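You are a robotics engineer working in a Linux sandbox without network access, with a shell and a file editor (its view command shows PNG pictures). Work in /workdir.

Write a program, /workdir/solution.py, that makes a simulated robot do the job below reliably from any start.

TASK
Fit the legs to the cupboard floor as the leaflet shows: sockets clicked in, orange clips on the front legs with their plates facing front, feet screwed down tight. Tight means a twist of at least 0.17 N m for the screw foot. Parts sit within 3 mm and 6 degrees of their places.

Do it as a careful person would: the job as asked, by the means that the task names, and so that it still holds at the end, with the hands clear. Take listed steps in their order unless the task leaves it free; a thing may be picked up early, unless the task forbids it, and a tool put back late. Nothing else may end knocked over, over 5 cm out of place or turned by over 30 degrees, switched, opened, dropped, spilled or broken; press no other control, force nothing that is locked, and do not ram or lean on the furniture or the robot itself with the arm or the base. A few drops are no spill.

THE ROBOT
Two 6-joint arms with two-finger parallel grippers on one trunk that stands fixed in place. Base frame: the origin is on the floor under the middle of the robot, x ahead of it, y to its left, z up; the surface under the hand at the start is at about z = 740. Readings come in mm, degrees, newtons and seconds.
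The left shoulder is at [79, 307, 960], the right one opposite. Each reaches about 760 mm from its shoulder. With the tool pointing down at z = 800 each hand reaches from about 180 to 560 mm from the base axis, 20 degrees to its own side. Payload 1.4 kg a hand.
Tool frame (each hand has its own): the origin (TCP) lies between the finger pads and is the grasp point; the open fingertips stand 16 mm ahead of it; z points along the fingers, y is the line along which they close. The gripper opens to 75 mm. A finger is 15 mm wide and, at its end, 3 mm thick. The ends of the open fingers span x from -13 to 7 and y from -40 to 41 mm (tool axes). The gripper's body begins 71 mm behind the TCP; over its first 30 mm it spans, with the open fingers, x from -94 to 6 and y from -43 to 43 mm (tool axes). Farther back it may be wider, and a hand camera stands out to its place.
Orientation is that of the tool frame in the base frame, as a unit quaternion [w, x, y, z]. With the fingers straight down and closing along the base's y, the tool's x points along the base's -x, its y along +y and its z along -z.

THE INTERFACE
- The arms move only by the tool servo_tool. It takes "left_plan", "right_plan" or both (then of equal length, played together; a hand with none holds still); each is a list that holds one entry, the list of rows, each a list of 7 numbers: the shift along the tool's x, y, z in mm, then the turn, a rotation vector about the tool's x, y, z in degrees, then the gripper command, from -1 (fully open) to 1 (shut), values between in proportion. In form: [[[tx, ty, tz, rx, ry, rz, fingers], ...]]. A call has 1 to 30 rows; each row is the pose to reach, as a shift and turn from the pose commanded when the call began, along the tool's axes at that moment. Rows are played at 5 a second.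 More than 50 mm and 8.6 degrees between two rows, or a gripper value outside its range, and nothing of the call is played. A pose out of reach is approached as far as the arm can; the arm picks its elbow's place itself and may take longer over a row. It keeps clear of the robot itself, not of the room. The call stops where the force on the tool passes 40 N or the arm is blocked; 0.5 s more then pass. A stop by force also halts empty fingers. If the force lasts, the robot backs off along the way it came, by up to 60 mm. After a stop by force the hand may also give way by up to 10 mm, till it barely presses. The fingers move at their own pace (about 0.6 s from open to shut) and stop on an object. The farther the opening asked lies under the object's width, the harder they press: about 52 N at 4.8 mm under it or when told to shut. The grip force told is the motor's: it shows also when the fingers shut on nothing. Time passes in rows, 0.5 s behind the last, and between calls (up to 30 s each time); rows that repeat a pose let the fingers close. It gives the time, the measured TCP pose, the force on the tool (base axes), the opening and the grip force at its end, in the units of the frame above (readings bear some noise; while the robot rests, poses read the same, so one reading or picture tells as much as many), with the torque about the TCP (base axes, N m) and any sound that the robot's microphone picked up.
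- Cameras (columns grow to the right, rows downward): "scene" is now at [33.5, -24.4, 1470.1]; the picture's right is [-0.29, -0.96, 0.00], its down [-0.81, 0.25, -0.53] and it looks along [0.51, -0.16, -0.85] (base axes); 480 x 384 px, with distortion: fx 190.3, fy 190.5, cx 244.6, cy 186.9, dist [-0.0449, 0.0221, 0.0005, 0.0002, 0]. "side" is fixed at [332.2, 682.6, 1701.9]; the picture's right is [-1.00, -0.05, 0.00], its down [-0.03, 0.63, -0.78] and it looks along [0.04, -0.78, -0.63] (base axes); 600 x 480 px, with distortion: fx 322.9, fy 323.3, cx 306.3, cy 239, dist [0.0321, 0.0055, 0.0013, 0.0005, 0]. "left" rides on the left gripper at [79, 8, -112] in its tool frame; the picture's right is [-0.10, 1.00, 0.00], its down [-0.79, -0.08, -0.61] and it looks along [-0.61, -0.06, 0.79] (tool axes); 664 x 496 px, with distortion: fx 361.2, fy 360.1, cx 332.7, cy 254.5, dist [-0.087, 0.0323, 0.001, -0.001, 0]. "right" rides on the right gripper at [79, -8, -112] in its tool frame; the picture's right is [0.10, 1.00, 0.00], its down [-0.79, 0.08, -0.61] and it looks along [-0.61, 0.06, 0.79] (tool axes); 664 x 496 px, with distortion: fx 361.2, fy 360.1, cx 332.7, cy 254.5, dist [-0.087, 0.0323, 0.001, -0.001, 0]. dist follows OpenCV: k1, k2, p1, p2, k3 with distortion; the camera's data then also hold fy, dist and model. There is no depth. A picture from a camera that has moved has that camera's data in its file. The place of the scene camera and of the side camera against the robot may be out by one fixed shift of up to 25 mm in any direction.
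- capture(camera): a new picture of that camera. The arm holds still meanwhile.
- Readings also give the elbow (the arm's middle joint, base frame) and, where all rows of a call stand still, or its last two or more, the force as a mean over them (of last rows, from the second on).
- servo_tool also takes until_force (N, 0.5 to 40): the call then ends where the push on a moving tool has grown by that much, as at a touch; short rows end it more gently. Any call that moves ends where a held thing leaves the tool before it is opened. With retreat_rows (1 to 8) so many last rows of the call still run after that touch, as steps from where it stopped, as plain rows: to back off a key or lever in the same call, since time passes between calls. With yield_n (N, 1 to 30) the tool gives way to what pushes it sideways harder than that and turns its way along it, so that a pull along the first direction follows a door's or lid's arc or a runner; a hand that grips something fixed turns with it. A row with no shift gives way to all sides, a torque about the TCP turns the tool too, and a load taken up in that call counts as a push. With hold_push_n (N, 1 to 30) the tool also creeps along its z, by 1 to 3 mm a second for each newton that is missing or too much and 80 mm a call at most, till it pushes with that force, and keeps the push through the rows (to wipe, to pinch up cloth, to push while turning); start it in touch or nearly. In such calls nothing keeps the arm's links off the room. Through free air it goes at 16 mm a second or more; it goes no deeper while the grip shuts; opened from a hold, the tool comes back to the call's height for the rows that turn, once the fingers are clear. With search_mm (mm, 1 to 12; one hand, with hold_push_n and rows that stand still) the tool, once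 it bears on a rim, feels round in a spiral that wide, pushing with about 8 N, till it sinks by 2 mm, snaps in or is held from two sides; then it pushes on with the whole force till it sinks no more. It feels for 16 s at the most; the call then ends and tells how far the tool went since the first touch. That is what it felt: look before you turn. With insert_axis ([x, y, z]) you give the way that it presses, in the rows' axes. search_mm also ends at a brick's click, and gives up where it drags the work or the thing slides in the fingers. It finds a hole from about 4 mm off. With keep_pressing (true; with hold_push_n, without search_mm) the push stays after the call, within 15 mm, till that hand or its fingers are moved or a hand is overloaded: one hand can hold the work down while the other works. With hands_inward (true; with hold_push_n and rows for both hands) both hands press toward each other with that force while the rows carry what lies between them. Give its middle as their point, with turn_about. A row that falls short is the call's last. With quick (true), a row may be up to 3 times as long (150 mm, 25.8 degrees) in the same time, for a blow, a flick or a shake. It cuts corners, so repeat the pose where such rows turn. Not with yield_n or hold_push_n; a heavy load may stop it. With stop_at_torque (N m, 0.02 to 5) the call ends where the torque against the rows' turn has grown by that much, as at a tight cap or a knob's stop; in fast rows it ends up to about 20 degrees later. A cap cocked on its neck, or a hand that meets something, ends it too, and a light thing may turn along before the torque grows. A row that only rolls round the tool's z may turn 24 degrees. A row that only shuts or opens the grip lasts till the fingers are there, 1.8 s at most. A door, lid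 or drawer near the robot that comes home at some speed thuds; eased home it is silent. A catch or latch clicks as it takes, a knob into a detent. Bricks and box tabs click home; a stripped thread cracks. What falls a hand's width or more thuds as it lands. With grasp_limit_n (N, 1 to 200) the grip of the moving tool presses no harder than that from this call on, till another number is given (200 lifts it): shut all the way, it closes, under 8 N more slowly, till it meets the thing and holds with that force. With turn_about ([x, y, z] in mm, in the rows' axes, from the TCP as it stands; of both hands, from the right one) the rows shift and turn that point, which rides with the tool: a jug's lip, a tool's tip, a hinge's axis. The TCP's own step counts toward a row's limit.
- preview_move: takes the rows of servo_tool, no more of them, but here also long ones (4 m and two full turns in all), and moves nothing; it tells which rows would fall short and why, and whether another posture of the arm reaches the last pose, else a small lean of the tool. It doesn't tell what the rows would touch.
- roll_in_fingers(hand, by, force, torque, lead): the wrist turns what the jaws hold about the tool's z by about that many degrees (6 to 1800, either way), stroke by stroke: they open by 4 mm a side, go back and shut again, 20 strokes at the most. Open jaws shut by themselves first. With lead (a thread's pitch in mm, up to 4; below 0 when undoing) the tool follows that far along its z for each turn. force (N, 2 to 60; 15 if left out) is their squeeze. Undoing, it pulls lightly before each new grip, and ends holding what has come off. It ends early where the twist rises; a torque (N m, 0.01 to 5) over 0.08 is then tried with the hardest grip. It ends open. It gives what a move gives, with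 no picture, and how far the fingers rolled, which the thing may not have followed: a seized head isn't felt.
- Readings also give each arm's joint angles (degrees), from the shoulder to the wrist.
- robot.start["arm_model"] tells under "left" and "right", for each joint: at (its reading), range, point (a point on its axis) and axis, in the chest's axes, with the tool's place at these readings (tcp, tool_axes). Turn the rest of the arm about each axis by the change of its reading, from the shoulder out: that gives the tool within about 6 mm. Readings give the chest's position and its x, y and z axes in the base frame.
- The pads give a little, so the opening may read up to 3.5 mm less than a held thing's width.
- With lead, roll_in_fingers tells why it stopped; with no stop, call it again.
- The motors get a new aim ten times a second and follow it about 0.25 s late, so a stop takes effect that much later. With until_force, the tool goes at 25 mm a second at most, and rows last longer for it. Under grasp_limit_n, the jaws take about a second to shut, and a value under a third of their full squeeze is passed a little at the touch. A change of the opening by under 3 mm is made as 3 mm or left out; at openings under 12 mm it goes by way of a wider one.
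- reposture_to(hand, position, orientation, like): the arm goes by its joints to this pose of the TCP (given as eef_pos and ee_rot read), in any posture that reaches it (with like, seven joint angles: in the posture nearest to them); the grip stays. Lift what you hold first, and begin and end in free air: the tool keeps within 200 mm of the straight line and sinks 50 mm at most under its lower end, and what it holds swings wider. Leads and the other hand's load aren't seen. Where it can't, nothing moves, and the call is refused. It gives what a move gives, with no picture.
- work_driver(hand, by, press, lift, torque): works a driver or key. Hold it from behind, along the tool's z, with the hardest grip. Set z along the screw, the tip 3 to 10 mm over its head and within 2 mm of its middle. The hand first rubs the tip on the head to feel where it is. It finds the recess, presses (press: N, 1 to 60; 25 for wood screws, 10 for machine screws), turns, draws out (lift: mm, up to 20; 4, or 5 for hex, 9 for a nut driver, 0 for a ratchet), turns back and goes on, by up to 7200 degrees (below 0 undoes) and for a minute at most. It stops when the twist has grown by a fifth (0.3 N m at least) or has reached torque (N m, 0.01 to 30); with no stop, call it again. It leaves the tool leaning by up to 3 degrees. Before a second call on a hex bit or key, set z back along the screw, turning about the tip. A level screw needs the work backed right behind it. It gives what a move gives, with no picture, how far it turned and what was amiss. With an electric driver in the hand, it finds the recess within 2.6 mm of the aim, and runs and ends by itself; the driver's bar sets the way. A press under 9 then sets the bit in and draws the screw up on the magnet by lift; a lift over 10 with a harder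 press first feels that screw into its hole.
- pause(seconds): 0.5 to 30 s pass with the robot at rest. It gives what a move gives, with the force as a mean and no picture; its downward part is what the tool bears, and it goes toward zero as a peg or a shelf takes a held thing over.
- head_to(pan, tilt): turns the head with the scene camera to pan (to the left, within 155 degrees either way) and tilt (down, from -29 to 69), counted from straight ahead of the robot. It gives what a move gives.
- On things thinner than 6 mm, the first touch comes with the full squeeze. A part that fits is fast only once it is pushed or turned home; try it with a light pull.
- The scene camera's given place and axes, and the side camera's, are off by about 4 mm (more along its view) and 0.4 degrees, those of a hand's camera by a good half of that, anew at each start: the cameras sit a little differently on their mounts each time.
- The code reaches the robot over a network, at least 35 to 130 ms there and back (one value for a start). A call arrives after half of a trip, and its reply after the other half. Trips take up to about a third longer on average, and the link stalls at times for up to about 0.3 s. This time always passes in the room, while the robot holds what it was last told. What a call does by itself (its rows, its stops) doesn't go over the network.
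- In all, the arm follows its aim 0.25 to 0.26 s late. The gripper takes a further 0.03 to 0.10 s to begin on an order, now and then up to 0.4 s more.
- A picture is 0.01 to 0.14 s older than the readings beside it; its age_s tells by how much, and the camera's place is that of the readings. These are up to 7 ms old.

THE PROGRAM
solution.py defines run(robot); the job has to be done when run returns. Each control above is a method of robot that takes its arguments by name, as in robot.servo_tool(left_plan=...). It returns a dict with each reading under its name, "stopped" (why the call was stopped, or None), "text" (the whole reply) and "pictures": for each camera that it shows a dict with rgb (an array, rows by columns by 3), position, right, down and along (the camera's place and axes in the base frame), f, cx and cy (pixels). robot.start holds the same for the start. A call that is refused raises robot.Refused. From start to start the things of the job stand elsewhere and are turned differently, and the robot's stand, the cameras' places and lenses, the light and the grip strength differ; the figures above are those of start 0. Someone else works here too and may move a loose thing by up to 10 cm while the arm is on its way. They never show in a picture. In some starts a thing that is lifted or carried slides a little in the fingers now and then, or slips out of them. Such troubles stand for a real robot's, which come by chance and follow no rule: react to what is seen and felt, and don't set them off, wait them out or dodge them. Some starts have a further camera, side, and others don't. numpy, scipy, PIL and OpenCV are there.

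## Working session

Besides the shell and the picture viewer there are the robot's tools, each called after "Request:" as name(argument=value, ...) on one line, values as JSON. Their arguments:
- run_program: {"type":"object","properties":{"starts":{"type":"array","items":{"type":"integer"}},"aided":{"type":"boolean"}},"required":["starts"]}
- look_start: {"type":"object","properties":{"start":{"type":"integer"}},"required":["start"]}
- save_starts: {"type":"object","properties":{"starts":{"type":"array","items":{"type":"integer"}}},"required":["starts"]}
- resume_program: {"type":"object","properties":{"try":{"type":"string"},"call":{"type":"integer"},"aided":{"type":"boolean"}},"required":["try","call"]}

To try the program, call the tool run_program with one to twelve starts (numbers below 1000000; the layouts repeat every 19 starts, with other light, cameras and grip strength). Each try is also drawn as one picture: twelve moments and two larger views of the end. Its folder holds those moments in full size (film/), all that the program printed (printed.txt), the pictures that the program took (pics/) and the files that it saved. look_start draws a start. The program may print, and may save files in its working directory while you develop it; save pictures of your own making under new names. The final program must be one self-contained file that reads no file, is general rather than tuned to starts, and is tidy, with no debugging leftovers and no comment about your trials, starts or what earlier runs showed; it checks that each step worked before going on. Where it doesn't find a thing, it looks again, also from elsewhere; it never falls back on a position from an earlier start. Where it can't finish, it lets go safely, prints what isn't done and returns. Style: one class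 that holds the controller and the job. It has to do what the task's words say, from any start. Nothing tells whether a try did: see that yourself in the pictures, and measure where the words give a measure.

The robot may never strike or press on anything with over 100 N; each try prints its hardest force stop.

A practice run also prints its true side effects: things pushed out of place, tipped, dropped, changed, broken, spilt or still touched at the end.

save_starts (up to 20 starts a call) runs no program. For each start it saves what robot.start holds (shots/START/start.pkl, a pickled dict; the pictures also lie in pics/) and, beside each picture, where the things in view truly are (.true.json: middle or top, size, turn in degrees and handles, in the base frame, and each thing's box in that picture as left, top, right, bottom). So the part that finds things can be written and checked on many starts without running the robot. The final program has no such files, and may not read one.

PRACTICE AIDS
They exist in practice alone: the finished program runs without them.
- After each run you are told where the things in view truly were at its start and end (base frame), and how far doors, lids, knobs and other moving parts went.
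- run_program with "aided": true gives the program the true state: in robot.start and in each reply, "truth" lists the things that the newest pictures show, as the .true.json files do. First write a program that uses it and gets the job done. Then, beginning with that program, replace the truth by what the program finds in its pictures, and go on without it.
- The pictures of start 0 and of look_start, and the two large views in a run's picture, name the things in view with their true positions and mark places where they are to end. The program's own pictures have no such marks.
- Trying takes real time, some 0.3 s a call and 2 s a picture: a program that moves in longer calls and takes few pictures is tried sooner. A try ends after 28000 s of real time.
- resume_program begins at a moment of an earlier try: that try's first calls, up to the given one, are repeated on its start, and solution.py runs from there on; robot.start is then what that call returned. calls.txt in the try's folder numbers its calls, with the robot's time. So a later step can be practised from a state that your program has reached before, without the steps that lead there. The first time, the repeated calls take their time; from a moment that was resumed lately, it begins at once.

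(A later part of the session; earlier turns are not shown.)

```bash
cd /workdir && cat src/c_vision.py
```

```text
# ---------------------------------------------------------------- pictures


def make_view(picture):
    rgb = cv2.GaussianBlur(picture["rgb"].astype(np.float32), (0, 0), 0.8)
    grey = rgb.mean(2)
    lit = rgb[grey > np.percentile(grey, 40)]
    rgb /= np.median(lit / (lit.mean(1, keepdims=True) + 1), 0)
    red, green, blue = rgb.transpose(2, 0, 1)
    return Record(grey=grey, orange=(red - blue) / np.median(lit), size=np.array(grey.shape[::-1]),
                  green=np.argwhere((green > 1.3 * red + 4) & (green > 1.03 * blue))[:, ::-1],
                  focal=np.array([picture["f"], picture["fy"]]), dist=picture["dist"],
                  centre=np.array([picture["cx"], picture["cy"]]), gripper=np.zeros(grey.shape, np.uint8))


def distort(view, flat):
    """Pixels of points on the plane one unit ahead of the camera."""
    flat = np.clip(flat, -2, 2)
    x, y = flat[..., 0], flat[..., 1]
    k1, k2, p1, p2, _ = view.dist
    r2 = x * x + y * y
    scale = 1 + r2 * (k1 + k2 * r2)
    bent = np.stack([x * scale + 2 * p1 * x * y + p2 * (r2 + 2 * x * x),
                     y * scale + 2 * p2 * x * y + p1 * (r2 + 2 * y * y)], -1)
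    return bent * view.focal + view.centre


def flatten(points):
    return points[..., :2] / np.maximum(points[..., 2:], 1e-3)


def project(view, points):
    return distort(view, flatten(points))


def rays(view, pixels):
    flat = (pixels - view.centre) / view.focal
    for _ in range(8):
        flat = flat + (pixels - distort(view, flat)) / view.focal
    return np.concatenate([flat, np.ones_like(flat[..., :1])], -1)


def sample(image, pixels):
    return map_coordinates(image, [pixels[..., 1], pixels[..., 0]], order=1, mode="nearest")


def usable(view, mask, pixels, border=3):
    """Which pixels lie in the picture and off the mask."""
    inside = np.all((pixels >= border) & (pixels < view.size - 1 - border), -1)
    at = np.clip(np.rint(pixels), 0, view.size - 1).astype(int)
    return inside & (mask[at[..., 1], at[..., 0]] == 0)


def hull_of(flat):
    return cv2.convexHull((flat * 1000).astype(np.float32), returnPoints=False)[:, 0]


def paint(view, mask, solids, to_camera, margin):
    """Marks convex solids in a mask, grown by margin pixels."""
    for corners in solids:
        points = apply(to_camera, corners)
        points = points[points[:, 2] > 10]
        if len(points) < 3:
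            continue
        flat = flatten(points)
        ring = flat[hull_of(flat)]
        steps = np.linspace(0, 1, 4, endpoint=False)[:, None]
        ring = (ring[:, None] + steps * (np.roll(ring, -1, 0) - ring)[:, None]).reshape(-1, 2)
        polygon = np.rint(distort(view, ring) * 8).astype(np.int32)
        cv2.fillPoly(mask, [polygon], 1, shift=3)
        if margin:
            cv2.polylines(mask, [polygon], True, 1, 2 * margin + 1, shift=3)
    return mask


def along_ring(ring, to_camera, view, spacing):
    """Points spread round a closed line, about spacing pixels apart, and their directions."""
    seen = apply(to_camera, ring)
    sides = np.roll(ring, -1, 0) - ring
    flat = np.clip(flatten(seen), -2, 2)
    lengths = np.linalg.norm(np.roll(flat, -1, 0) - flat, axis=1) * view.focal[0] + 1e-9
    ends = np.cumsum(lengths)
    marks = np.arange(spacing / 2, ends[-1], spacing)
    side = np.searchsorted(ends, marks)
    share = 1 - (ends[side] - marks) / lengths[side]
    directions = sides[side] / np.linalg.norm(sides[side], axis=1, keepdims=True)
    return ring[side] + share[:, None] * sides[side], directions


def outline(view, shape, to_camera, mask, spacing=3.0):
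    """Visible edge points of a shape: model points, pixels, and normals toward the brighter side."""
    rings, hulls = [], []
    for corners in shape.solids:
        seen = apply(to_camera, corners)
        if seen[:, 2].min() > 20:
            order = hull_of(flatten(seen))
            rings.append(corners[order])
            hulls.append(flatten(seen)[order])
    found = [along_ring(r, to_camera, view, spacing) for r in rings + shape.ground + shape.marks]
    if not found:
        return np.zeros((0, 3)), np.zeros((0, 2)), np.zeros((0, 2))
    owner = np.concatenate([np.full(len(f[0]), i) for i, f in enumerate(found)])
    points, directions = (np.concatenate(part) for part in zip(*found))
    pixels = project(view, apply(to_camera, points))
    keep = usable(view, mask, pixels)
    points, directions, pixels, owner = points[keep], directions[keep], pixels[keep], owner[keep]
    ahead = project(view, apply(to_camera, points + 0.1 * directions)) - pixels
    normals = np.c_[ahead[:, 1], -ahead[:, 0]] / (np.linalg.norm(ahead, axis=1, keepdims=True) + 1e-12)
    outside = flatten(apply(to_camera, points)) + normals / view.focal
    hidden = np.zeros(len(points), bool)
    for i, hull in enumerate(hulls):
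        sides = np.roll(hull, -1, 0) - hull
        offsets = outside[:, None] - hull
        hidden |= np.all(sides[:, 0] * offsets[..., 1] - sides[:, 1] * offsets[..., 0] > 0, 1) & (owner != i)
    hidden &= owner < len(rings) + len(shape.ground)
    if shape.tone != "dark":
        normals[owner < len(rings)] *= -1
    return points[~hidden], pixels[~hidden], normals[~hidden]


def contrast_of(view, tone, front, back):
    """How much brighter (for orange parts, more orange) the picture is at the front pixels than at the back."""
    if tone == "orange":
        return 0.6 * (sample(view.orange, front) - sample(view.orange, back))
    front, back = sample(view.grey, front), sample(view.grey, back)
    contrast = (front - back) / (np.maximum(front, back).max(-1, keepdims=True) + 8)
    return np.abs(contrast) if tone == "either" else contrast


def find_edges(view, tone, pixels, normals, reach):
    """Offset of the best edge along each normal, and its contrast."""
    offsets = np.arange(-reach, reach + 0.25, 0.5)
    spots = pixels[:, None] + offsets[:, None] * normals[:, None]
    steps = contrast_of(view, tone, spots + normals[:, None], spots - normals[:, None])
    peak = (steps[:, 1:-1] >= steps[:, :-2]) & (steps[:, 1:-1] > steps[:, 2:])
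    merit = np.where(peak, steps[:, 1:-1] * (1 - 0.6 * (offsets[1:-1] / reach) ** 2), -1)
    best, rows = merit.argmax(1), np.arange(len(pixels))
    a, b, c = (steps[rows, best + i] for i in range(3))
    fine = 0.25 * (a - c) / np.minimum(a - 2 * b + c, -1e-9)
    return offsets[best + 1] + np.clip(fine, -0.25, 0.25), np.where(merit[rows, best] > 0, b, 0)


def fit_shape(view, shape, place, covariance, mask, start=None, reaches=(7, 5, 3, 2.5, 2.5)):
    """Fits x so that the shape at the camera-frame pose place(x) lies on the picture's edges."""
    prior = np.linalg.inv(covariance)
    x = np.zeros(len(prior)) if start is None else np.array(start, float)
    unseen = Record(x=x, covariance=covariance, support=0.0, count=0, to_camera=place(x))
    for reach in reaches:
        points, pixels, normals = outline(view, shape, place(x), mask)
        if len(points) < 12:
            return unseen
        offsets, contrast = find_edges(view, shape.tone, pixels, normals, reach)
        slopes = np.stack([np.sum((project(view, apply(place(x + d), points)) - pixels) * normals, 1)
                           for d in 1e-3 * np.eye(len(x))], 1) / 1e-3
        trust = np.clip((contrast - 0.02) / 0.08, 0, 1)
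        step = np.zeros(len(x))
        for scale in np.array([1, 0.5, 0.25, 0.2]) * reach:
            weights = trust / (1 + ((offsets - slopes @ step) / scale) ** 2) ** 2 / 0.7 ** 2
            information = prior + slopes.T @ (weights[:, None] * slopes)
            step = np.linalg.solve(information, slopes.T @ (weights * offsets) - prior @ x)
        x = x + step
    misses = offsets - slopes @ step
    on_edge = (np.abs(misses) < 1.0) & (contrast > 0.03)
    return Record(x=x, covariance=np.linalg.inv(information), support=on_edge.mean(), count=len(points),
                  to_camera=place(x), pixels=pixels, normals=normals, misses=misses, on_edge=on_edge)


def slide_shape(view, shape, to_camera, mask, reach):
    """Slides a shape's outline over the picture; gives the best match and the pose that goes with it."""
    _, pixels, normals = outline(view, shape, to_camera, mask, 5.0)
    if len(pixels) < 8:
        return -1.0, to_camera
    span = np.arange(-reach, reach + 1, 2.0)
    shifts = np.stack(np.meshgrid(span, span), -1).reshape(-1, 1, 2)
    spots = (pixels + shifts)[:, :, None]
    steps = contrast_of(view, shape.tone, spots + 1.5 * normals[:, None], spots - 1.5 * normals[:, None])[..., 0]
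    scores = np.clip(steps, -0.1, 0.15).mean(1) * (1 - 0.1 * np.sum(shifts[:, 0] ** 2, 1) / reach ** 2)
    best = scores.argmax()
    return scores[best], shift(*(shifts[best, 0] / view.focal * to_camera[2, 3])) @ to_camera


def probe_contrast(view, tone, inside, outside):
    """Sum of the contrasts between pairs of world points (..., pairs, 3), and how many pairs are in sight."""
    pixels = [project(view, apply(view.from_world, points)) for points in (inside, outside)]
    seen = usable(view, view.gripper, pixels[0]) & usable(view, view.gripper, pixels[1])
    contrast = np.zeros(seen.shape)
    contrast[seen] = contrast_of(view, tone, *(p[seen][:, None] for p in pixels))[:, 0] * (-1 if tone == "dark" else 1)
    return np.clip(contrast, -0.2, 0.4).sum(-1), seen.sum(-1)


def part_candidates(views, kind, xs, ys, number):
    """Places on the table or the floor (rows of x, y, z) where the views agree best on such a part."""
    cells = np.stack(np.meshgrid(xs, ys, indexing="ij"), -1)
    total, count = np.zeros(cells.shape[:2]), np.zeros(cells.shape[:2])
    for view in views:
        spots = np.dstack([cells, view.ground_height(cells)])
        near = usable(view, view.gripper * 0, project(view, apply(view.from_world, spots)), -20)
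        toward = view.camera[:3, 3] - spots[near]
        near_enough = np.linalg.norm(toward, axis=1) < 650
        toward = (toward[:, 0] + 1j * toward[:, 1]) / np.hypot(toward[:, 0], toward[:, 1])
        offsets = toward[:, None, None] * (kind.probes[..., 0] + 1j * kind.probes[..., 1])
        points = np.stack([offsets.real, offsets.imag, kind.probes[..., 2] + 0 * offsets.real], -1)
        points += spots[near][:, None, None]
        contrast, seen = probe_contrast(view, kind.shape.tone, points[:, :, 0], points[:, :, 1])
        total[near] += contrast * near_enough
        count[near] += seen * near_enough
    score = total / (count + 0.7 * len(kind.probes))
    peaks = np.argwhere((score == maximum_filter(score, 7)) & (score > 0.04))
    return [spots[tuple(p)] for p in sorted(peaks, key=lambda p: -score[tuple(p)])[:number]]


def sheet_candidates(views, ring, frame, xs, ys, yaws, number):
    """Poses at which a white sheet's outline (a ring in the frame's xy plane) stands out best."""
    shares = (np.arange(7)[:, None] + 0.5) / 7
    sides = np.roll(ring, -1, 0) - ring
    edge = (ring[:, None] + shares * sides[:, None]).reshape(-1, 3)
    outward = np.repeat(np.cross(sides, [0, 0, 1]) / np.linalg.norm(sides, axis=1, keepdims=True), 7, 0)
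    cells = np.stack(np.meshgrid(xs, ys, [0.0], indexing="ij"), -1)
    score = np.zeros((len(yaws), len(xs), len(ys)))
    for i, yaw in enumerate(yaws):
        inside, outside = (apply(upright(0, 0, 0, yaw) @ frame, edge + d * outward) + cells for d in (-11, 13))
        total, count = np.sum([probe_contrast(v, "white", inside, outside) for v in views], 0)
        score[i] = total / (count + 0.5 * len(edge))
    peaks = np.argwhere((score == maximum_filter(score, 5)) & (score > 0.05))
    return [(xs[i], ys[j], yaws[k]) for k, i, j in sorted(peaks, key=lambda p: -score[tuple(p)])[:number]]
```

```bash
cd /workdir && sed -n 1,310p src/d_robot.py
```

```text
# ---------------------------------------------------------------- the controller

# What is learnt about each arm: joint offsets, base shift and lean, camera mount, joint flex, joint play.
OFFSET, BASE, MOUNT, FLEX, PLAY = slice(0, 6), slice(6, 11), slice(11, 17), slice(17, 21), slice(21, 27)
ARM_STATE = {"left": slice(0, 27), "right": slice(27, 54)}
FLOOR_STATE = slice(54, 57)
ARM_MEAN = np.r_[np.zeros(17), 0.04, 0.03, 0.65, 1.0, np.zeros(6)]
PLAY_SPREAD = 0.12
ARM_SPREAD = np.r_[1, 1, 1, 2.5, 2.5, 2.5, 7, 7, 5, 0.3, 0.4, 3, 2.5, 3, 0.3, 0.3, 0.3,
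                   0.02, 0.05, 0.2, 0.3, [PLAY_SPREAD] * 6]
HEADINGS = np.arange(-180, 180, 7.5)
PITCHES = np.arange(-25, 56, 5.0)
LEANS = np.array([[tool_pose((0, 0, 0), h, p) @ shift(*-PAD) for p in PITCHES] for h in HEADINGS])
FLOOR_VIEWS = [((330, -110, 1000), 25, 5), ((320, -60, 960), 75, 5), ((340, -130, 950), -15, 15), ((430, -80, 940), 20, 30)]
BENCH_VIEWS = [((480, -180, 980), -30, 20), ((360, -380, 940), 60, 30), ((440, -380, 980), 90, -10),
               ((240, -300, 980), 30, 0), ((240, -260, 980), -30, 0)]
SEARCH_SPOTS = [(300, -100), (550, -100), (550, -330), (300, -350)]
GRASP_SPREAD = np.array([2.5, 0.7, 2.5, 0.7, 3, 0.7, 5])  # shifts and turns in the fingers, then the part's own turn
PECKS = box(np.arange(-4, 4.1, 0.4), np.arange(-4, 4.1, 0.4), [0])[:, :2]
CLIP_LEAD = 2.0  # tightening a foot drags the clip round by the leg's play
BENCH_GRID = np.arange(165, 760, 4.0), np.arange(-500, 520, 4.0)


def catch_chance(misses, slack, blur):
    """How likely a part is to go in when it comes down this far off."""
    return 1 / (1 + np.exp((np.linalg.norm(misses, axis=-1) - slack) / blur))


class Setback(Exception):
    """A step went wrong in a way that calls for a new look and a new plan."""


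class LegFitter:
    """Fits sockets, legs, clips and feet to the cupboard floor, guided by the hand cameras."""

    def __init__(self, robot):
        self.robot = robot
        self.now = dict(robot.start)
        self.mount = {}
        for hand in SIDE:
            picture = robot.start["pictures"][hand]
            axes = Rotation.from_matrix(np.c_[picture["right"], picture["down"], picture["along"]])
            self.mount[hand] = inverse(self.reading(hand)) @ pose(axes.as_matrix(), picture["position"])
        self.state = np.r_[ARM_MEAN, ARM_MEAN, 0, 0, 0]
        self.spread = np.diag(np.r_[ARM_SPREAD, ARM_SPREAD, 15, 15, 4] ** 2)
        self.looked_at = {hand: self.joints(hand) for hand in SIDE}
        self.fingers = {hand: -1.0 for hand in SIDE}
        self.held = {hand: None for hand in SIDE}
        self.parts, self.lost_at = [], {}
        self.clicks = 0
        self.floor_known = False
        self.leaflet = self.jig = None

    # ------------------------------------------------------------ where the hands truly are

    def reading(self, hand):
        w, x, y, z = self.now[hand + "_ee_rot"]
        return pose(Rotation.from_quat([x, y, z, w]).as_matrix(), self.now[hand + "_eef_pos"])

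    def joints(self, hand):
        joints = arm_joints(hand, self.reading(hand))
        return np.delete(self.now[hand + "_joint angles"], 2) if np.isnan(joints).any() else joints

    def opening(self, hand):
        return self.now[hand + "_gripper_width"]

    def arm_errors(self, hand, joints, state):
        """What the joints truly stand at beyond their readings, and the true place of the arm's base."""
        own = state[ARM_STATE[hand]]
        flex = np.r_[0, own[FLEX], 0] * gravity_torques(hand, arm_frames(hand, joints))
        play = own[PLAY] * np.exp(-np.abs(joints - self.looked_at[hand]) / 3)
        foot = shift(60, -300 * SIDE[hand], 960)
        return own[OFFSET] + flex + play, foot @ from_step(np.r_[own[BASE], 0]) @ inverse(foot)

    def tool(self, hand, joints=None, state=None):
        joints = self.joints(hand) if joints is None else joints
        errors, base = self.arm_errors(hand, joints, self.state if state is None else state)
        return base @ arm_frames(hand, joints + errors)[-1]

    def joints_for(self, hand, tool):
        """The joint readings at which the tool truly has this pose."""
        joints = arm_joints(hand, tool)
        for _ in range(2):
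            errors, base = self.arm_errors(hand, np.nan_to_num(joints, nan=45), self.state)
            joints = arm_joints(hand, inverse(base) @ tool) - errors
        return joints

    def room(self, hand, tools):
        """Roughly how many degrees the joints have left at true tool poses."""
        errors, base = self.arm_errors(hand, np.array([0.0, 40, 70, 50, 90, 0]), self.state)
        joints = arm_joints(hand, inverse(base) @ tools)
        stretch = joints[..., 2] - JOINT_LOW[2]
        joints = joints - errors
        room = np.minimum(np.minimum(joints - JOINT_LOW, JOINT_HIGH - joints).min(-1), stretch)
        return np.nan_to_num(room, nan=-90)

    def camera_mount(self, hand, state):
        return from_step(state[ARM_STATE[hand]][MOUNT]) @ self.mount[hand]

    def floor(self, state=None):
        x, y, yaw = (self.state if state is None else state)[FLOOR_STATE]
        return upright(x, y, FLOOR_TOP, yaw)

    def seat(self, name, corner):
        return self.floor() @ shift(*CORNERS[corner], KINDS[name].seat)

    def pose_of(self, part):
        return part.pose if part.corner is None else self.seat(part.name, part.corner) @ part.pose

    def ground_height(self, places):
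        local = (np.asarray(places)[..., :2] - self.floor()[:2, 3]) @ self.floor()[:2, :2]
        return np.where(np.all(np.abs(local) < FLOOR_HALF, -1), FLOOR_TOP, TABLE)

    def loose(self, name=None):
        return [p for p in self.parts if p.corner is None and name in (None, p.name) and not self.in_hand(p)]

    def in_hand(self, part):
        return any(part is held for held in self.held.values())

    def forget(self, part, near):
        """Strikes a part off as lost and notes where to look for it first."""
        self.parts = [p for p in self.parts if p is not part]
        self.lost_at[part.name] = np.array(near)

    def fitted(self, name, corner):
        return next((p for p in self.parts if p.name == name and p.corner == corner), None)

    # ------------------------------------------------------------ looking

    def photograph(self, hand):
        view = make_view(self.robot.capture(camera=hand)["pictures"][hand])
        view.hand, view.joints, view.opening = hand, self.joints(hand), self.opening(hand)
        view.ground_height = self.ground_height
        self.forget_play(view)
        self.aim(view)
        return view

    def forget_play(self, view):
        """The play in a joint is new once the joint has moved."""
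        kept = np.ones(len(self.state))
        kept[ARM_STATE[view.hand]][PLAY] = np.exp(-np.abs(view.joints - self.looked_at[view.hand]) / 3)
        self.state *= kept
        self.spread = self.spread * np.outer(kept, kept) + np.diag((1 - kept ** 2) * PLAY_SPREAD ** 2)
        self.looked_at[view.hand] = view.joints

    def aim(self, view):
        """Sets a view's camera pose and gripper mask from what is known now."""
        mount = self.camera_mount(view.hand, self.state)
        view.camera = self.tool(view.hand, view.joints) @ mount
        view.from_world, view.from_tool = inverse(view.camera), inverse(mount)
        view.gripper = paint(view, view.gripper * 0, gripper_solids(view.opening), view.from_tool, 3)

    def to_camera(self, view, part):
        return view.from_tool @ part.grasp if part is self.held[view.hand] else view.from_world @ self.pose_of(part)

    def mask(self, view, ignore=(), subject=None):
        """The gripper and the known parts, but for those to ignore and those that a subject stands out against."""
        mask = view.gripper.copy()
        for part in self.parts:
            if any(part is other for other in ignore) or (self.in_hand(part) and part is not self.held[view.hand]):
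                continue
            kind, to_camera = KINDS[part.name], self.to_camera(view, part)
            if subject is not None and KINDS[subject.name].shape.tone != kind.shape.tone:
                if apply(to_camera, [0, 0, kind.height])[2] > self.to_camera(view, subject)[2, 3]:
                    continue
            paint(view, mask, kind.shape.solids + kind.extras, to_camera, 4)
        return mask

    def measure(self, view, shape, predict, mask, reaches, slide=0):
        """Fits a shape whose camera-frame pose is predict(state); gives the fit and what it teaches."""
        expected = predict(self.state)
        slopes = np.stack([to_step(inverse(expected) @ predict(self.state + d)) if np.any(d * self.spread.diagonal())
                           else np.zeros(6) for d in 1e-3 * np.eye(len(self.state))], 1) / 1e-3
        covariance = slopes @ self.spread @ slopes.T + np.diag([0.01] * 3 + [0.0004] * 3)
        start = to_step(inverse(expected) @ slide_shape(view, shape, expected, mask, slide)[1]) if slide else None
        fit = fit_shape(view, shape, lambda x: expected @ from_step(x), covariance, mask, start, reaches)
        gain = self.spread @ slopes.T @ np.linalg.inv(covariance)
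        fit.surprise = np.sqrt(fit.x @ np.linalg.solve(covariance, fit.x))
        fit.state = self.state + gain @ fit.x
        fit.spread = self.spread - gain @ (covariance - fit.covariance) @ gain.T
        return fit

    def learn(self, view, fit):
        self.state, self.spread = fit.state, (fit.spread + fit.spread.T) / 2
        from_tool, part = view.from_tool, self.held[view.hand]
        self.aim(view)
        if part is not None:
            part.grasp = inverse(view.from_tool) @ from_tool @ part.grasp

    def see_fingers(self, view):
        """Learns how the camera sits on the gripper from the open fingers."""
        mask = view.gripper * 0
        mask[290:] = 1
        fit = self.measure(view, make_shape("dark", finger_solids(view.opening)),
                           lambda state: inverse(self.camera_mount(view.hand, state)), mask, (9, 6, 4, 3, 2.5), 22)
        if fit.support > 0.7:
            self.learn(view, fit)
        return fit.support > 0.7

    def floor_shape(self):
        """The floor with its free holes and the black parts fitted so far, which are also returned."""
        shape, shown = make_shape("dark", [], [], [rectangle(*FLOOR_HALF, 0)]), []
        for corner, (x, y) in enumerate(CORNERS):
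            socket, leg = self.fitted("socket", corner), self.fitted("leg", corner)
            if socket is None:
                shape.ground += [circle(3.9, 0, 12)[::-1] + peg + [x, y, 0] for peg in PEGS]
            for part in (p for p in (socket, leg) if p is not None and p.done):
                kind = KINDS[part.name]
                placed = shift(x, y, kind.seat) @ part.pose
                shape.solids += [apply(placed, solid) for solid in kind.shape.solids]
                shape.marks += [apply(placed, mark) for mark in kind.shape.marks if leg is None]
                shown.append(part)
        return shape, shown

    def fit_floor(self, view, reaches):
        shape, shown = self.floor_shape()
        return self.measure(view, shape, lambda state: inverse(
            self.tool(view.hand, view.joints, state) @ self.camera_mount(view.hand, state)) @ self.floor(state),
            self.mask(view, shown), reaches)

    def loosen_floor(self, mm, degrees):
        self.spread[FLOOR_STATE, FLOOR_STATE] += np.diag([mm, mm, degrees]) ** 2

    def see_floor(self, view):
        """Corrects the arm and the floor from a view. True if the floor was seen where it is held to be."""
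        fit = self.fit_floor(view, (7, 5, 3, 2.5))
        if fit.support < 0.7 or fit.surprise > 4.5:
            before = self.spread.copy()
            self.loosen_floor(4, 1.5)
            fit = max(fit, self.fit_floor(view, (22, 16, 11, 7, 5, 3, 2.5)), key=lambda f: f.support)
            self.spread = before
        if fit.support < 0.6 or fit.count < 60:
            return False
        self.learn(view, fit)
        return True

    def search_floor(self, view):
        """Looks for the floor anywhere in a view."""
        before = self.state.copy(), self.spread.copy()
        if self.floor_known:
            x, y, yaw = self.state[FLOOR_STATE]
            span = np.arange(-130, 131, 10.0)
            grid = x + span, y + span, yaw + np.arange(-40, 41, 5.0)
        else:
            grid = np.arange(260, 600, 12.0), np.arange(-260, 260, 12.0), np.arange(-180, 0, 6.0)
        fits = []
        places = sheet_candidates([view], rectangle(*FLOOR_HALF, 0), shift(z=FLOOR_TOP), *grid, 5)
        for place, half_turn in itertools.product(places, [0] if self.floor_known else [0, 180]):
            self.state[FLOOR_STATE] = np.add(place, [0, 0, half_turn])
            self.loosen_floor(15, 4)
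            fit = self.fit_floor(view, (24, 18, 13, 9, 7, 5, 3, 2.5))
            fit.merit = fit.support * min(fit.count / 250, 1) + self.front_evidence(view, fit.to_camera)
            fits.append(fit)
            self.state, self.spread = before[0].copy(), before[1].copy()
        best = max(fits, key=lambda f: f.merit, default=None)
        if best is None or best.support < 0.8 or best.count < (120 if self.floor_known else 250):
            return False
        self.learn(view, best)
        self.floor_known = True
        return True

    @staticmethod
    def front_evidence(view, to_camera):
        """How much darker the floor is where the word FRONT should be than at the opposite edge."""
        ink = []
        for side in (-1, 1):
            spots = box(np.arange(-40, 41, 2), side * np.arange(68, 112, 2), [0])
            pixels = project(view, apply(to_camera, spots))
            grey = sample(view.grey, pixels[usable(view, view.gripper, pixels)])
            if len(grey) < 0.6 * len(spots):
                ink.append(0.07)
            else:
                ink.append(min(np.mean(grey < 0.7 * np.percentile(grey, 80)), 0.14))
        return ink[0] - ink[1]

    def locate(self, view, name, guess, mask, reach, any_yaw=True):
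        """Fits a part that stands near the guessed pose."""
        kind = KINDS[name]
        yaws = np.arange(0, kind.period, 15.0) if any_yaw and kind.period else [0.0]
        slid = [slide_shape(view, kind.shape, view.from_world @ guess @ upright(0, 0, 0, yaw), mask, reach)
                for yaw in yaws]
        fits = []
        for _, to_camera in sorted(slid, key=lambda s: -s[0])[:3]:
            found = view.camera @ to_camera
            middle, eye = apply(found, [0, 0, kind.height / 2]), view.camera[:3, 3]
            x, y, _ = eye + (middle - eye) * (guess[2, 3] + kind.height / 2 - eye[2]) / (middle[2] - eye[2])
            base = view.from_world @ upright(x, y, guess[2, 3], yaw_of(found))
            spread = [8, 8, 1.0, 0.3, 0.3, 15 if kind.period else 0.01]
            fits.append(fit_shape(view, kind.shape, lambda s: base @ from_step(s), np.diag(spread) ** 2, mask))
        fit = max(fits, key=lambda f: f.support)
        found = view.camera @ fit.to_camera
        fit.pose = upright(*found[:3, 3], yaw_of(found))
        fit.share = fit.count / max(len(outline(view, kind.shape, fit.to_camera, mask * 0)[0]), 1)
        return fit

    def find_parts(self, views, name, number, xs, ys):
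        """Adds up to so many parts of a kind that the views show and that are not known yet."""
        kind, found = KINDS[name], []
        for spot in part_candidates(views, kind, xs, ys, number + 6):
            others = [p for p in self.parts if not self.in_hand(p)]
            if any(np.hypot(*(self.pose_of(p) [:2, 3] - spot[:2])) < 25 for p in others):
                continue
            sights = []
            for view in views:
                pixels = project(view, apply(view.from_world, np.concatenate(kind.shape.solids) + spot))
                if usable(view, view.gripper, pixels).mean() > 0.85:
                    sights.append((np.linalg.norm(view.camera[:3, 3] - spot), view))
            fits = [self.locate(view, name, upright(*spot), view.gripper, 8)
                    for _, view in sorted(sights, key=lambda s: s[0])[:3]]
            fits = [f for f in fits if f.count >= 20 and np.hypot(*(f.pose[:2, 3] - spot[:2])) < 15]
```

```bash
cd /workdir && sed -n 311,600p src/d_robot.py
```

```text
            if fits:
                best = max(fits, key=lambda f: f.support)
                found.append((np.mean([best.support] + [f.support for f in fits]), best.pose))
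        added = []
        for support, place in sorted(found, key=lambda f: -f[0]):
            apart = all(np.hypot(*(p.pose - place)[:2, 3]) > 30 for p in added)
            if support > 0.62 and apart and len(added) < number:
                added.append(Record(name=name, pose=upright(*place[:2, 3], self.ground_height(place[:2, 3]), yaw_of(place)),
                                    corner=None, done=False, grasp=None, tried=[], support=support))
        self.parts += added
        return added

    def find_leaflet(self, views):
        x, y, _ = self.state[FLOOR_STATE]
        ring = rectangle(148, LEAFLET_HALF, 0) + [148, 0, 0]
        frame = pose(turn(1, LEAFLET_LEAN - 90), (0, 0, TABLE))
        found = sheet_candidates(views, ring, frame, x + np.arange(130, 400, 10.0), y + np.arange(-200, 201, 14.0),
                                 np.arange(-20, 21, 4.0), 4)
        places = np.array([p.pose[:3, 3] for p in self.parts]).reshape(-1, 3)
        for x, y, yaw in found:
            behind, across, _ = apply(inverse(upright(x, y, TABLE, yaw)), places).T
            if not np.any((behind > 0) & (np.abs(across) < LEAFLET_HALF)):
                self.leaflet = upright(x, y, TABLE, yaw)
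                return

    def find_jig(self, views):
        """Notes the neighbouring jig, known by its green rim, as something to keep off."""
        spots = []
        for view in views:
            sight = rays(view, view.green[usable(view, view.gripper, view.green)]) @ view.camera[:3, :3].T
            sight = sight[sight[:, 2] < -0.3]
            spots.append((view.camera[:3, 3] + sight * (TABLE + 8 - view.camera[2, 3]) / sight[:, 2:])[:, :2])
        spots = np.concatenate(spots)
        spots = spots[np.all((spots > [200, 150]) & (spots < [700, 600]), 1)]
        if len(spots) > 100:
            (near, edge), (far, _) = np.percentile(spots, [2, 98], axis=0)
            places = np.array([p.pose[:2, 3] for p in self.parts]).reshape(-1, 2)
            if not np.any((places[:, 0] > near) & (places[:, 0] < far) & (places[:, 1] > edge)):
                self.jig = near - 15, max(far + 15, near + 170), edge - 5

    # ------------------------------------------------------------ keeping clear

    def clearance(self, points, ignore=(), ground=True):
        """Distance from sets of world points (..., n, 3) to the nearest known obstacle."""
        def to_box(local, low, high):
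            gaps = np.maximum(low - local, local - high)
            return np.linalg.norm(np.maximum(gaps, 0), axis=-1) + np.minimum(gaps.max(-1), 0)

        gaps = [to_box(points, np.array([-200, -470, 812]), np.array([164, 470, 884])) - 4]
        if ground:
            gaps.append(points[..., 2] - TABLE)
            gaps.append(to_box(apply(inverse(self.floor()), points), -np.r_[FLOOR_HALF, 30], np.r_[FLOOR_HALF, 0]))
        if self.leaflet is not None:
            local = apply(inverse(self.leaflet @ pose(turn(1, LEAFLET_LEAN))), points)
            gaps.append(to_box(local, np.array([0, -LEAFLET_HALF, 0]), np.array([150, LEAFLET_HALF, 300])) - 6)
        if self.jig is not None:
            near, far, edge = self.jig
            gaps += [to_box(points, np.array([near, edge + inset, 0]), np.array([far, 900, TABLE + height]))
                     for inset, height in ((0, 45), (90, 110))]
        for part in self.parts:
            if self.in_hand(part) or any(part is other for other in ignore):
                continue
            x, y, z = self.pose_of(part)[:3, 3]
            distance = np.hypot(points[..., 0] - x, points[..., 1] - y)
            for radius, top in KINDS[part.name].tiers:
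                across, over = distance - radius, points[..., 2] - z - top
                gaps.append(np.hypot(np.maximum(across, 0), np.maximum(over, 0)) + np.minimum(np.maximum(across, over), 0))
        return np.min([g.min(-1) for g in gaps], 0)

    def load_points(self, hand):
        """Points over the hand and what it holds, in the tool's frame."""
        points, part = gripper_points(max(self.opening(hand), 37.5 * (1 - self.fingers[hand]))), self.held[hand]
        if part is not None:
            kind = KINDS[part.name]
            rings = [circle(radius, z, 10) for radius, top in kind.tiers for z in (0, top / 2, top)]
            points = np.r_[points, apply(part.grasp, np.concatenate(rings))]
        return points

    def raised(self, hand, tool, height):
        """Joints for the tool lifted to a height, drawn in or leant as far as the arm needs for that."""
        outward = tool[:2, 3] - [60, -300 * SIDE[hand]]
        outward /= np.linalg.norm(outward)
        options = []
        for back, lean in sorted(itertools.product(range(0, 200, 20), range(0, 41, 5)), key=lambda o: o[0] + 4 * o[1]):
            leant = from_step([0, 0, 0, outward[1] * lean, -outward[0] * lean, 0])[:3, :3] @ tool[:3, :3]
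            options.append(pose(leant, np.r_[tool[:2, 3] - back * outward, max(height, tool[2, 3])]))
        good = np.flatnonzero(self.room(hand, np.array(options)) > 3)
        return self.joints_for(hand, options[good[0]]) if len(good) else None

    def route(self, hand, goal):
        """Joint readings along a clear way to the goal, or None."""
        start, first, last = self.tool(hand), self.joints(hand), self.joints_for(hand, goal)
        if np.isnan(last).any():
            return None
        points, best = self.load_points(hand), (6, None)
        tips = np.array([apply(start, points), apply(goal, points)])
        ends = self.clearance(tips)
        cruise = TABLE + 110 + max(start[2, 3] - tips[0, :, 2].min(), goal[2, 3] - tips[1, :, 2].min())
        heights = list(np.arange(cruise, cruise + 130, 25)) + [cruise - 25, cruise - 50, 0]
        if np.linalg.norm(tips[0] - tips[1], axis=1).max() < 80 or np.linalg.norm((tips[0] - tips[1])[:, :2], axis=1).max() < 30:
            heights.insert(0, 0)
        for height in heights:
            stops = [first] + [self.raised(hand, end, height) for end in (start, goal) if end[2, 3] < height] + [last]
            if any(stop is None or np.isnan(stop).any() for stop in stops):
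                continue
            way = [first]
            for a, b in zip(stops, stops[1:]):
                length = np.linalg.norm((arm_frames(hand, a)[-1] - arm_frames(hand, b)[-1])[:3, 3])
                way += list(np.linspace(a, b, int(max(length / 12, np.abs(b - a).max() / 3)) + 2)[1:])
            placed = np.array([apply(self.tool(hand, joints), points) for joints in way])
            moved = [np.linalg.norm(placed - placed[i], axis=-1).min(-1) for i in (0, -1)]
            gaps = self.clearance(placed)
            gap = gaps[gaps < np.minimum(ends[0] + 0.15 * moved[0], ends[1] + 0.15 * moved[1]) - 3].min(initial=30)
            if gap >= 25:
                return way
            best = max(best, (gap, way), key=lambda option: option[0])
        return best[1]

    # ------------------------------------------------------------ moving

    def servo(self, hand, steps, **options):
        rows = [[float(v) for v in step] + [self.fingers[hand]] for step in steps]
        reply = self.robot.servo_tool(**{hand + "_plan": [rows]}, **options)
        self.now.update(reply)
        self.clicks += any(word in str(reply.get("heard")) for word in ("snap", "click"))
        part = self.held[hand]
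        if part is not None and self.opening(hand) < KINDS[part.name].width - 9:
            self.held[hand] = None
            self.forget(part, self.tool(hand)[:2, 3])
            raise Setback(f"a {part.name} slipped out of the fingers")
        return reply

    def follow(self, hand, way, stride=32.0, **options):
        """Plays a fine list of joint readings in rows of at most stride mm. False if it was stopped."""
        poses, rows = [self.reading(hand)] + [arm_frames(hand, joints)[-1] for joints in way], []
        last = poses[0]
        for here, following in zip(poses[1:], poses[2:] + [None]):
            step = None if following is None else to_step(inverse(last) @ following)
            if step is None or np.linalg.norm(step[:3]) > stride or np.linalg.norm(step[3:]) > 8:
                pieces = int(np.max(np.linalg.norm(to_step(inverse(last) @ here).reshape(2, 3), axis=1) / [45, 8])) + 1
                rows += [between(last, here, (i + 1) / pieces) for i in range(pieces)]
                last = here
        origin = poses[0]
        while rows:
            count = 1
            while count < min(len(rows), 30) and np.linalg.norm(to_step(inverse(origin) @ rows[count])[3:]) < 60:
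                count += 1
            if self.servo(hand, [to_step(inverse(origin) @ row) for row in rows[:count]], **options)["stopped"]:
                return False
            origin, rows = rows[count - 1], rows[count:]
        return True

    def travel(self, hand, goal):
        """Goes to a true tool pose clear of everything known, the other arm out of the way."""
        for _ in range(2):
            way = self.route(hand, goal)
            if way is None:
                return False
            self.follow(hand, way)
            miss = to_step(inverse(goal) @ self.tool(hand))
            if np.linalg.norm(miss[:3]) < 8 and np.linalg.norm(miss[3:]) < 4:
                return True
        return False

    def line(self, hand, goal, stride=12.0, **options):
        """Goes straight to a nearby true tool pose."""
        start = self.tool(hand)
        size = np.linalg.norm(to_step(inverse(start) @ goal).reshape(2, 3), axis=1)
        count = int(max(size[0] / stride, size[1] / 6)) + 1
        way = [self.joints_for(hand, between(start, goal, (i + 1) / count)) for i in range(count)]
        way = [joints for joints in way if not np.isnan(joints).any()]
        return self.follow(hand, way, stride, **options) and len(way) == count

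    def settle(self, hand, goal, point=PAD, mm=0.7, degrees=0.7, tries=6):
        """Goes to a nearby pose and corrects for the joints' friction, judged at a tool point."""
        for _ in range(tries):
            self.line(hand, goal)
            here = self.tool(hand)
            miss = (apply(goal, point) - apply(here, point)) * [1, 1, 0.5]
            if np.linalg.norm(miss) < mm and np.linalg.norm(to_step(inverse(goal) @ here)[3:]) < degrees:
                return True
        return np.linalg.norm(miss) < 4 * mm

    def set_fingers(self, hand, opening, **options):
        self.fingers[hand] = float(np.clip(1 - opening / 37.5, -1, 1))
        return self.servo(hand, [np.zeros(6)], **options)

    def park(self, hand):
        goal = tool_pose((270, -400 * SIDE[hand], 970), -25 * SIDE[hand], 0)
        return np.linalg.norm((goal - self.tool(hand))[:3, 3]) < 20 or self.travel(hand, goal)

    def take_turn(self, hand):
        """Sends the other arm out of this one's way."""
        return self.park("left" if hand == "right" else "right")

    # ------------------------------------------------------------ the survey

    def look_from(self, hand, position, heading, pitch):
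        """A view from a pose given as for the right hand; the left takes its mirror image."""
        x, y, z = position
        goal = tool_pose((x, y * SIDE[hand], z), heading * SIDE[hand], pitch)
        joints = self.raised(hand, goal, z)
        if joints is not None:
            self.travel(hand, self.tool(hand, joints))
        return self.photograph(hand)

    def look_at(self, hand, point, distance, heading=None):
        """A view of a point from about that far, along about that heading if one is given; None if out of reach."""
        aim = apply(self.camera_mount(hand, self.state), np.array([0, -0.25, 0.97]) * distance)
        tools = shift(*point) @ LEANS @ shift(*PAD) @ shift(*-aim)
        costs = self.awkwardness(hand, tools, 75, 0, [], wanted=40) + (PITCHES / 15) ** 2
        if heading is not None:
            costs += (wrap(HEADINGS - heading)[:, None] / 25) ** 2
        best = np.unravel_index(costs.argmin(), costs.shape)
        if np.isinf(costs[best]) or not self.take_turn(hand) or not self.travel(hand, tools[best]):
            return None
        return self.photograph(hand)

    def survey(self):
        """Learns the arms' errors on the floor's holes and finds the parts."""
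        views = []
        for hand in SIDE:
            self.park(hand)
        for hand in SIDE:
            self.take_turn(hand)
            fingers_seen = learnt = False
            for position, heading, pitch in FLOOR_VIEWS + BENCH_VIEWS:
                view = self.look_from(hand, position, heading, pitch)
                fingers_seen = fingers_seen or self.see_fingers(view)
                if learnt:
                    self.see_floor(view)
                else:
                    learnt = self.search_floor(view)
                views.append(view)
        if not self.floor_known:
            return False
        for view in views:
            self.aim(view)
        for name in ("leg", "socket", "clip", "foot"):
            self.find_parts(views, name, KINDS[name].count, *BENCH_GRID)
        self.find_leaflet(views)
        self.find_jig(views)
        return True

    def missing(self, name):
        return KINDS[name].count - sum(part.name == name for part in self.parts)

    def search(self, name):
        """Looks for the missing parts of a kind: round the place where one was lost, then all over the bench."""
        near, views = self.lost_at.pop(name, None), []
        if near is not None:
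            hand, span = "left" if near[1] > 0 else "right", np.arange(-170, 171, 4.0)
            self.set_fingers(hand, 75)
            for heading in (0, 60, -60):
                view = self.look_at(hand, np.r_[near, TABLE], 380, heading)
                if view is not None:
                    self.see_floor(view)
                    views.append(view)
                    if self.find_parts(views, name, self.missing(name), near[0] + span, near[1] + span):
                        return
        for hand in SIDE:
            self.set_fingers(hand, 75)
            for (x, y), heading in itertools.product(SEARCH_SPOTS, (-30, 60)):
                view = self.look_at(hand, (x, y * SIDE[hand], TABLE), 340, heading * SIDE[hand])
                if view is not None:
                    self.see_floor(view)
                    views.append(view)
            self.find_parts(views, name, self.missing(name), *BENCH_GRID)
            if not self.missing(name):
                return

    def find_floor(self, view):
        """Makes sure of the floor's place from this view or, if it has been moved, from further ones."""
        if self.see_floor(view):
            return
        middle = self.floor()[:3, 3]
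        for heading in (0, 45, -45):
            view = self.look_at(view.hand, middle, 420, heading) or view
            if self.search_floor(view):
                break
        raise Setback("the cupboard floor was not where it had been")
```

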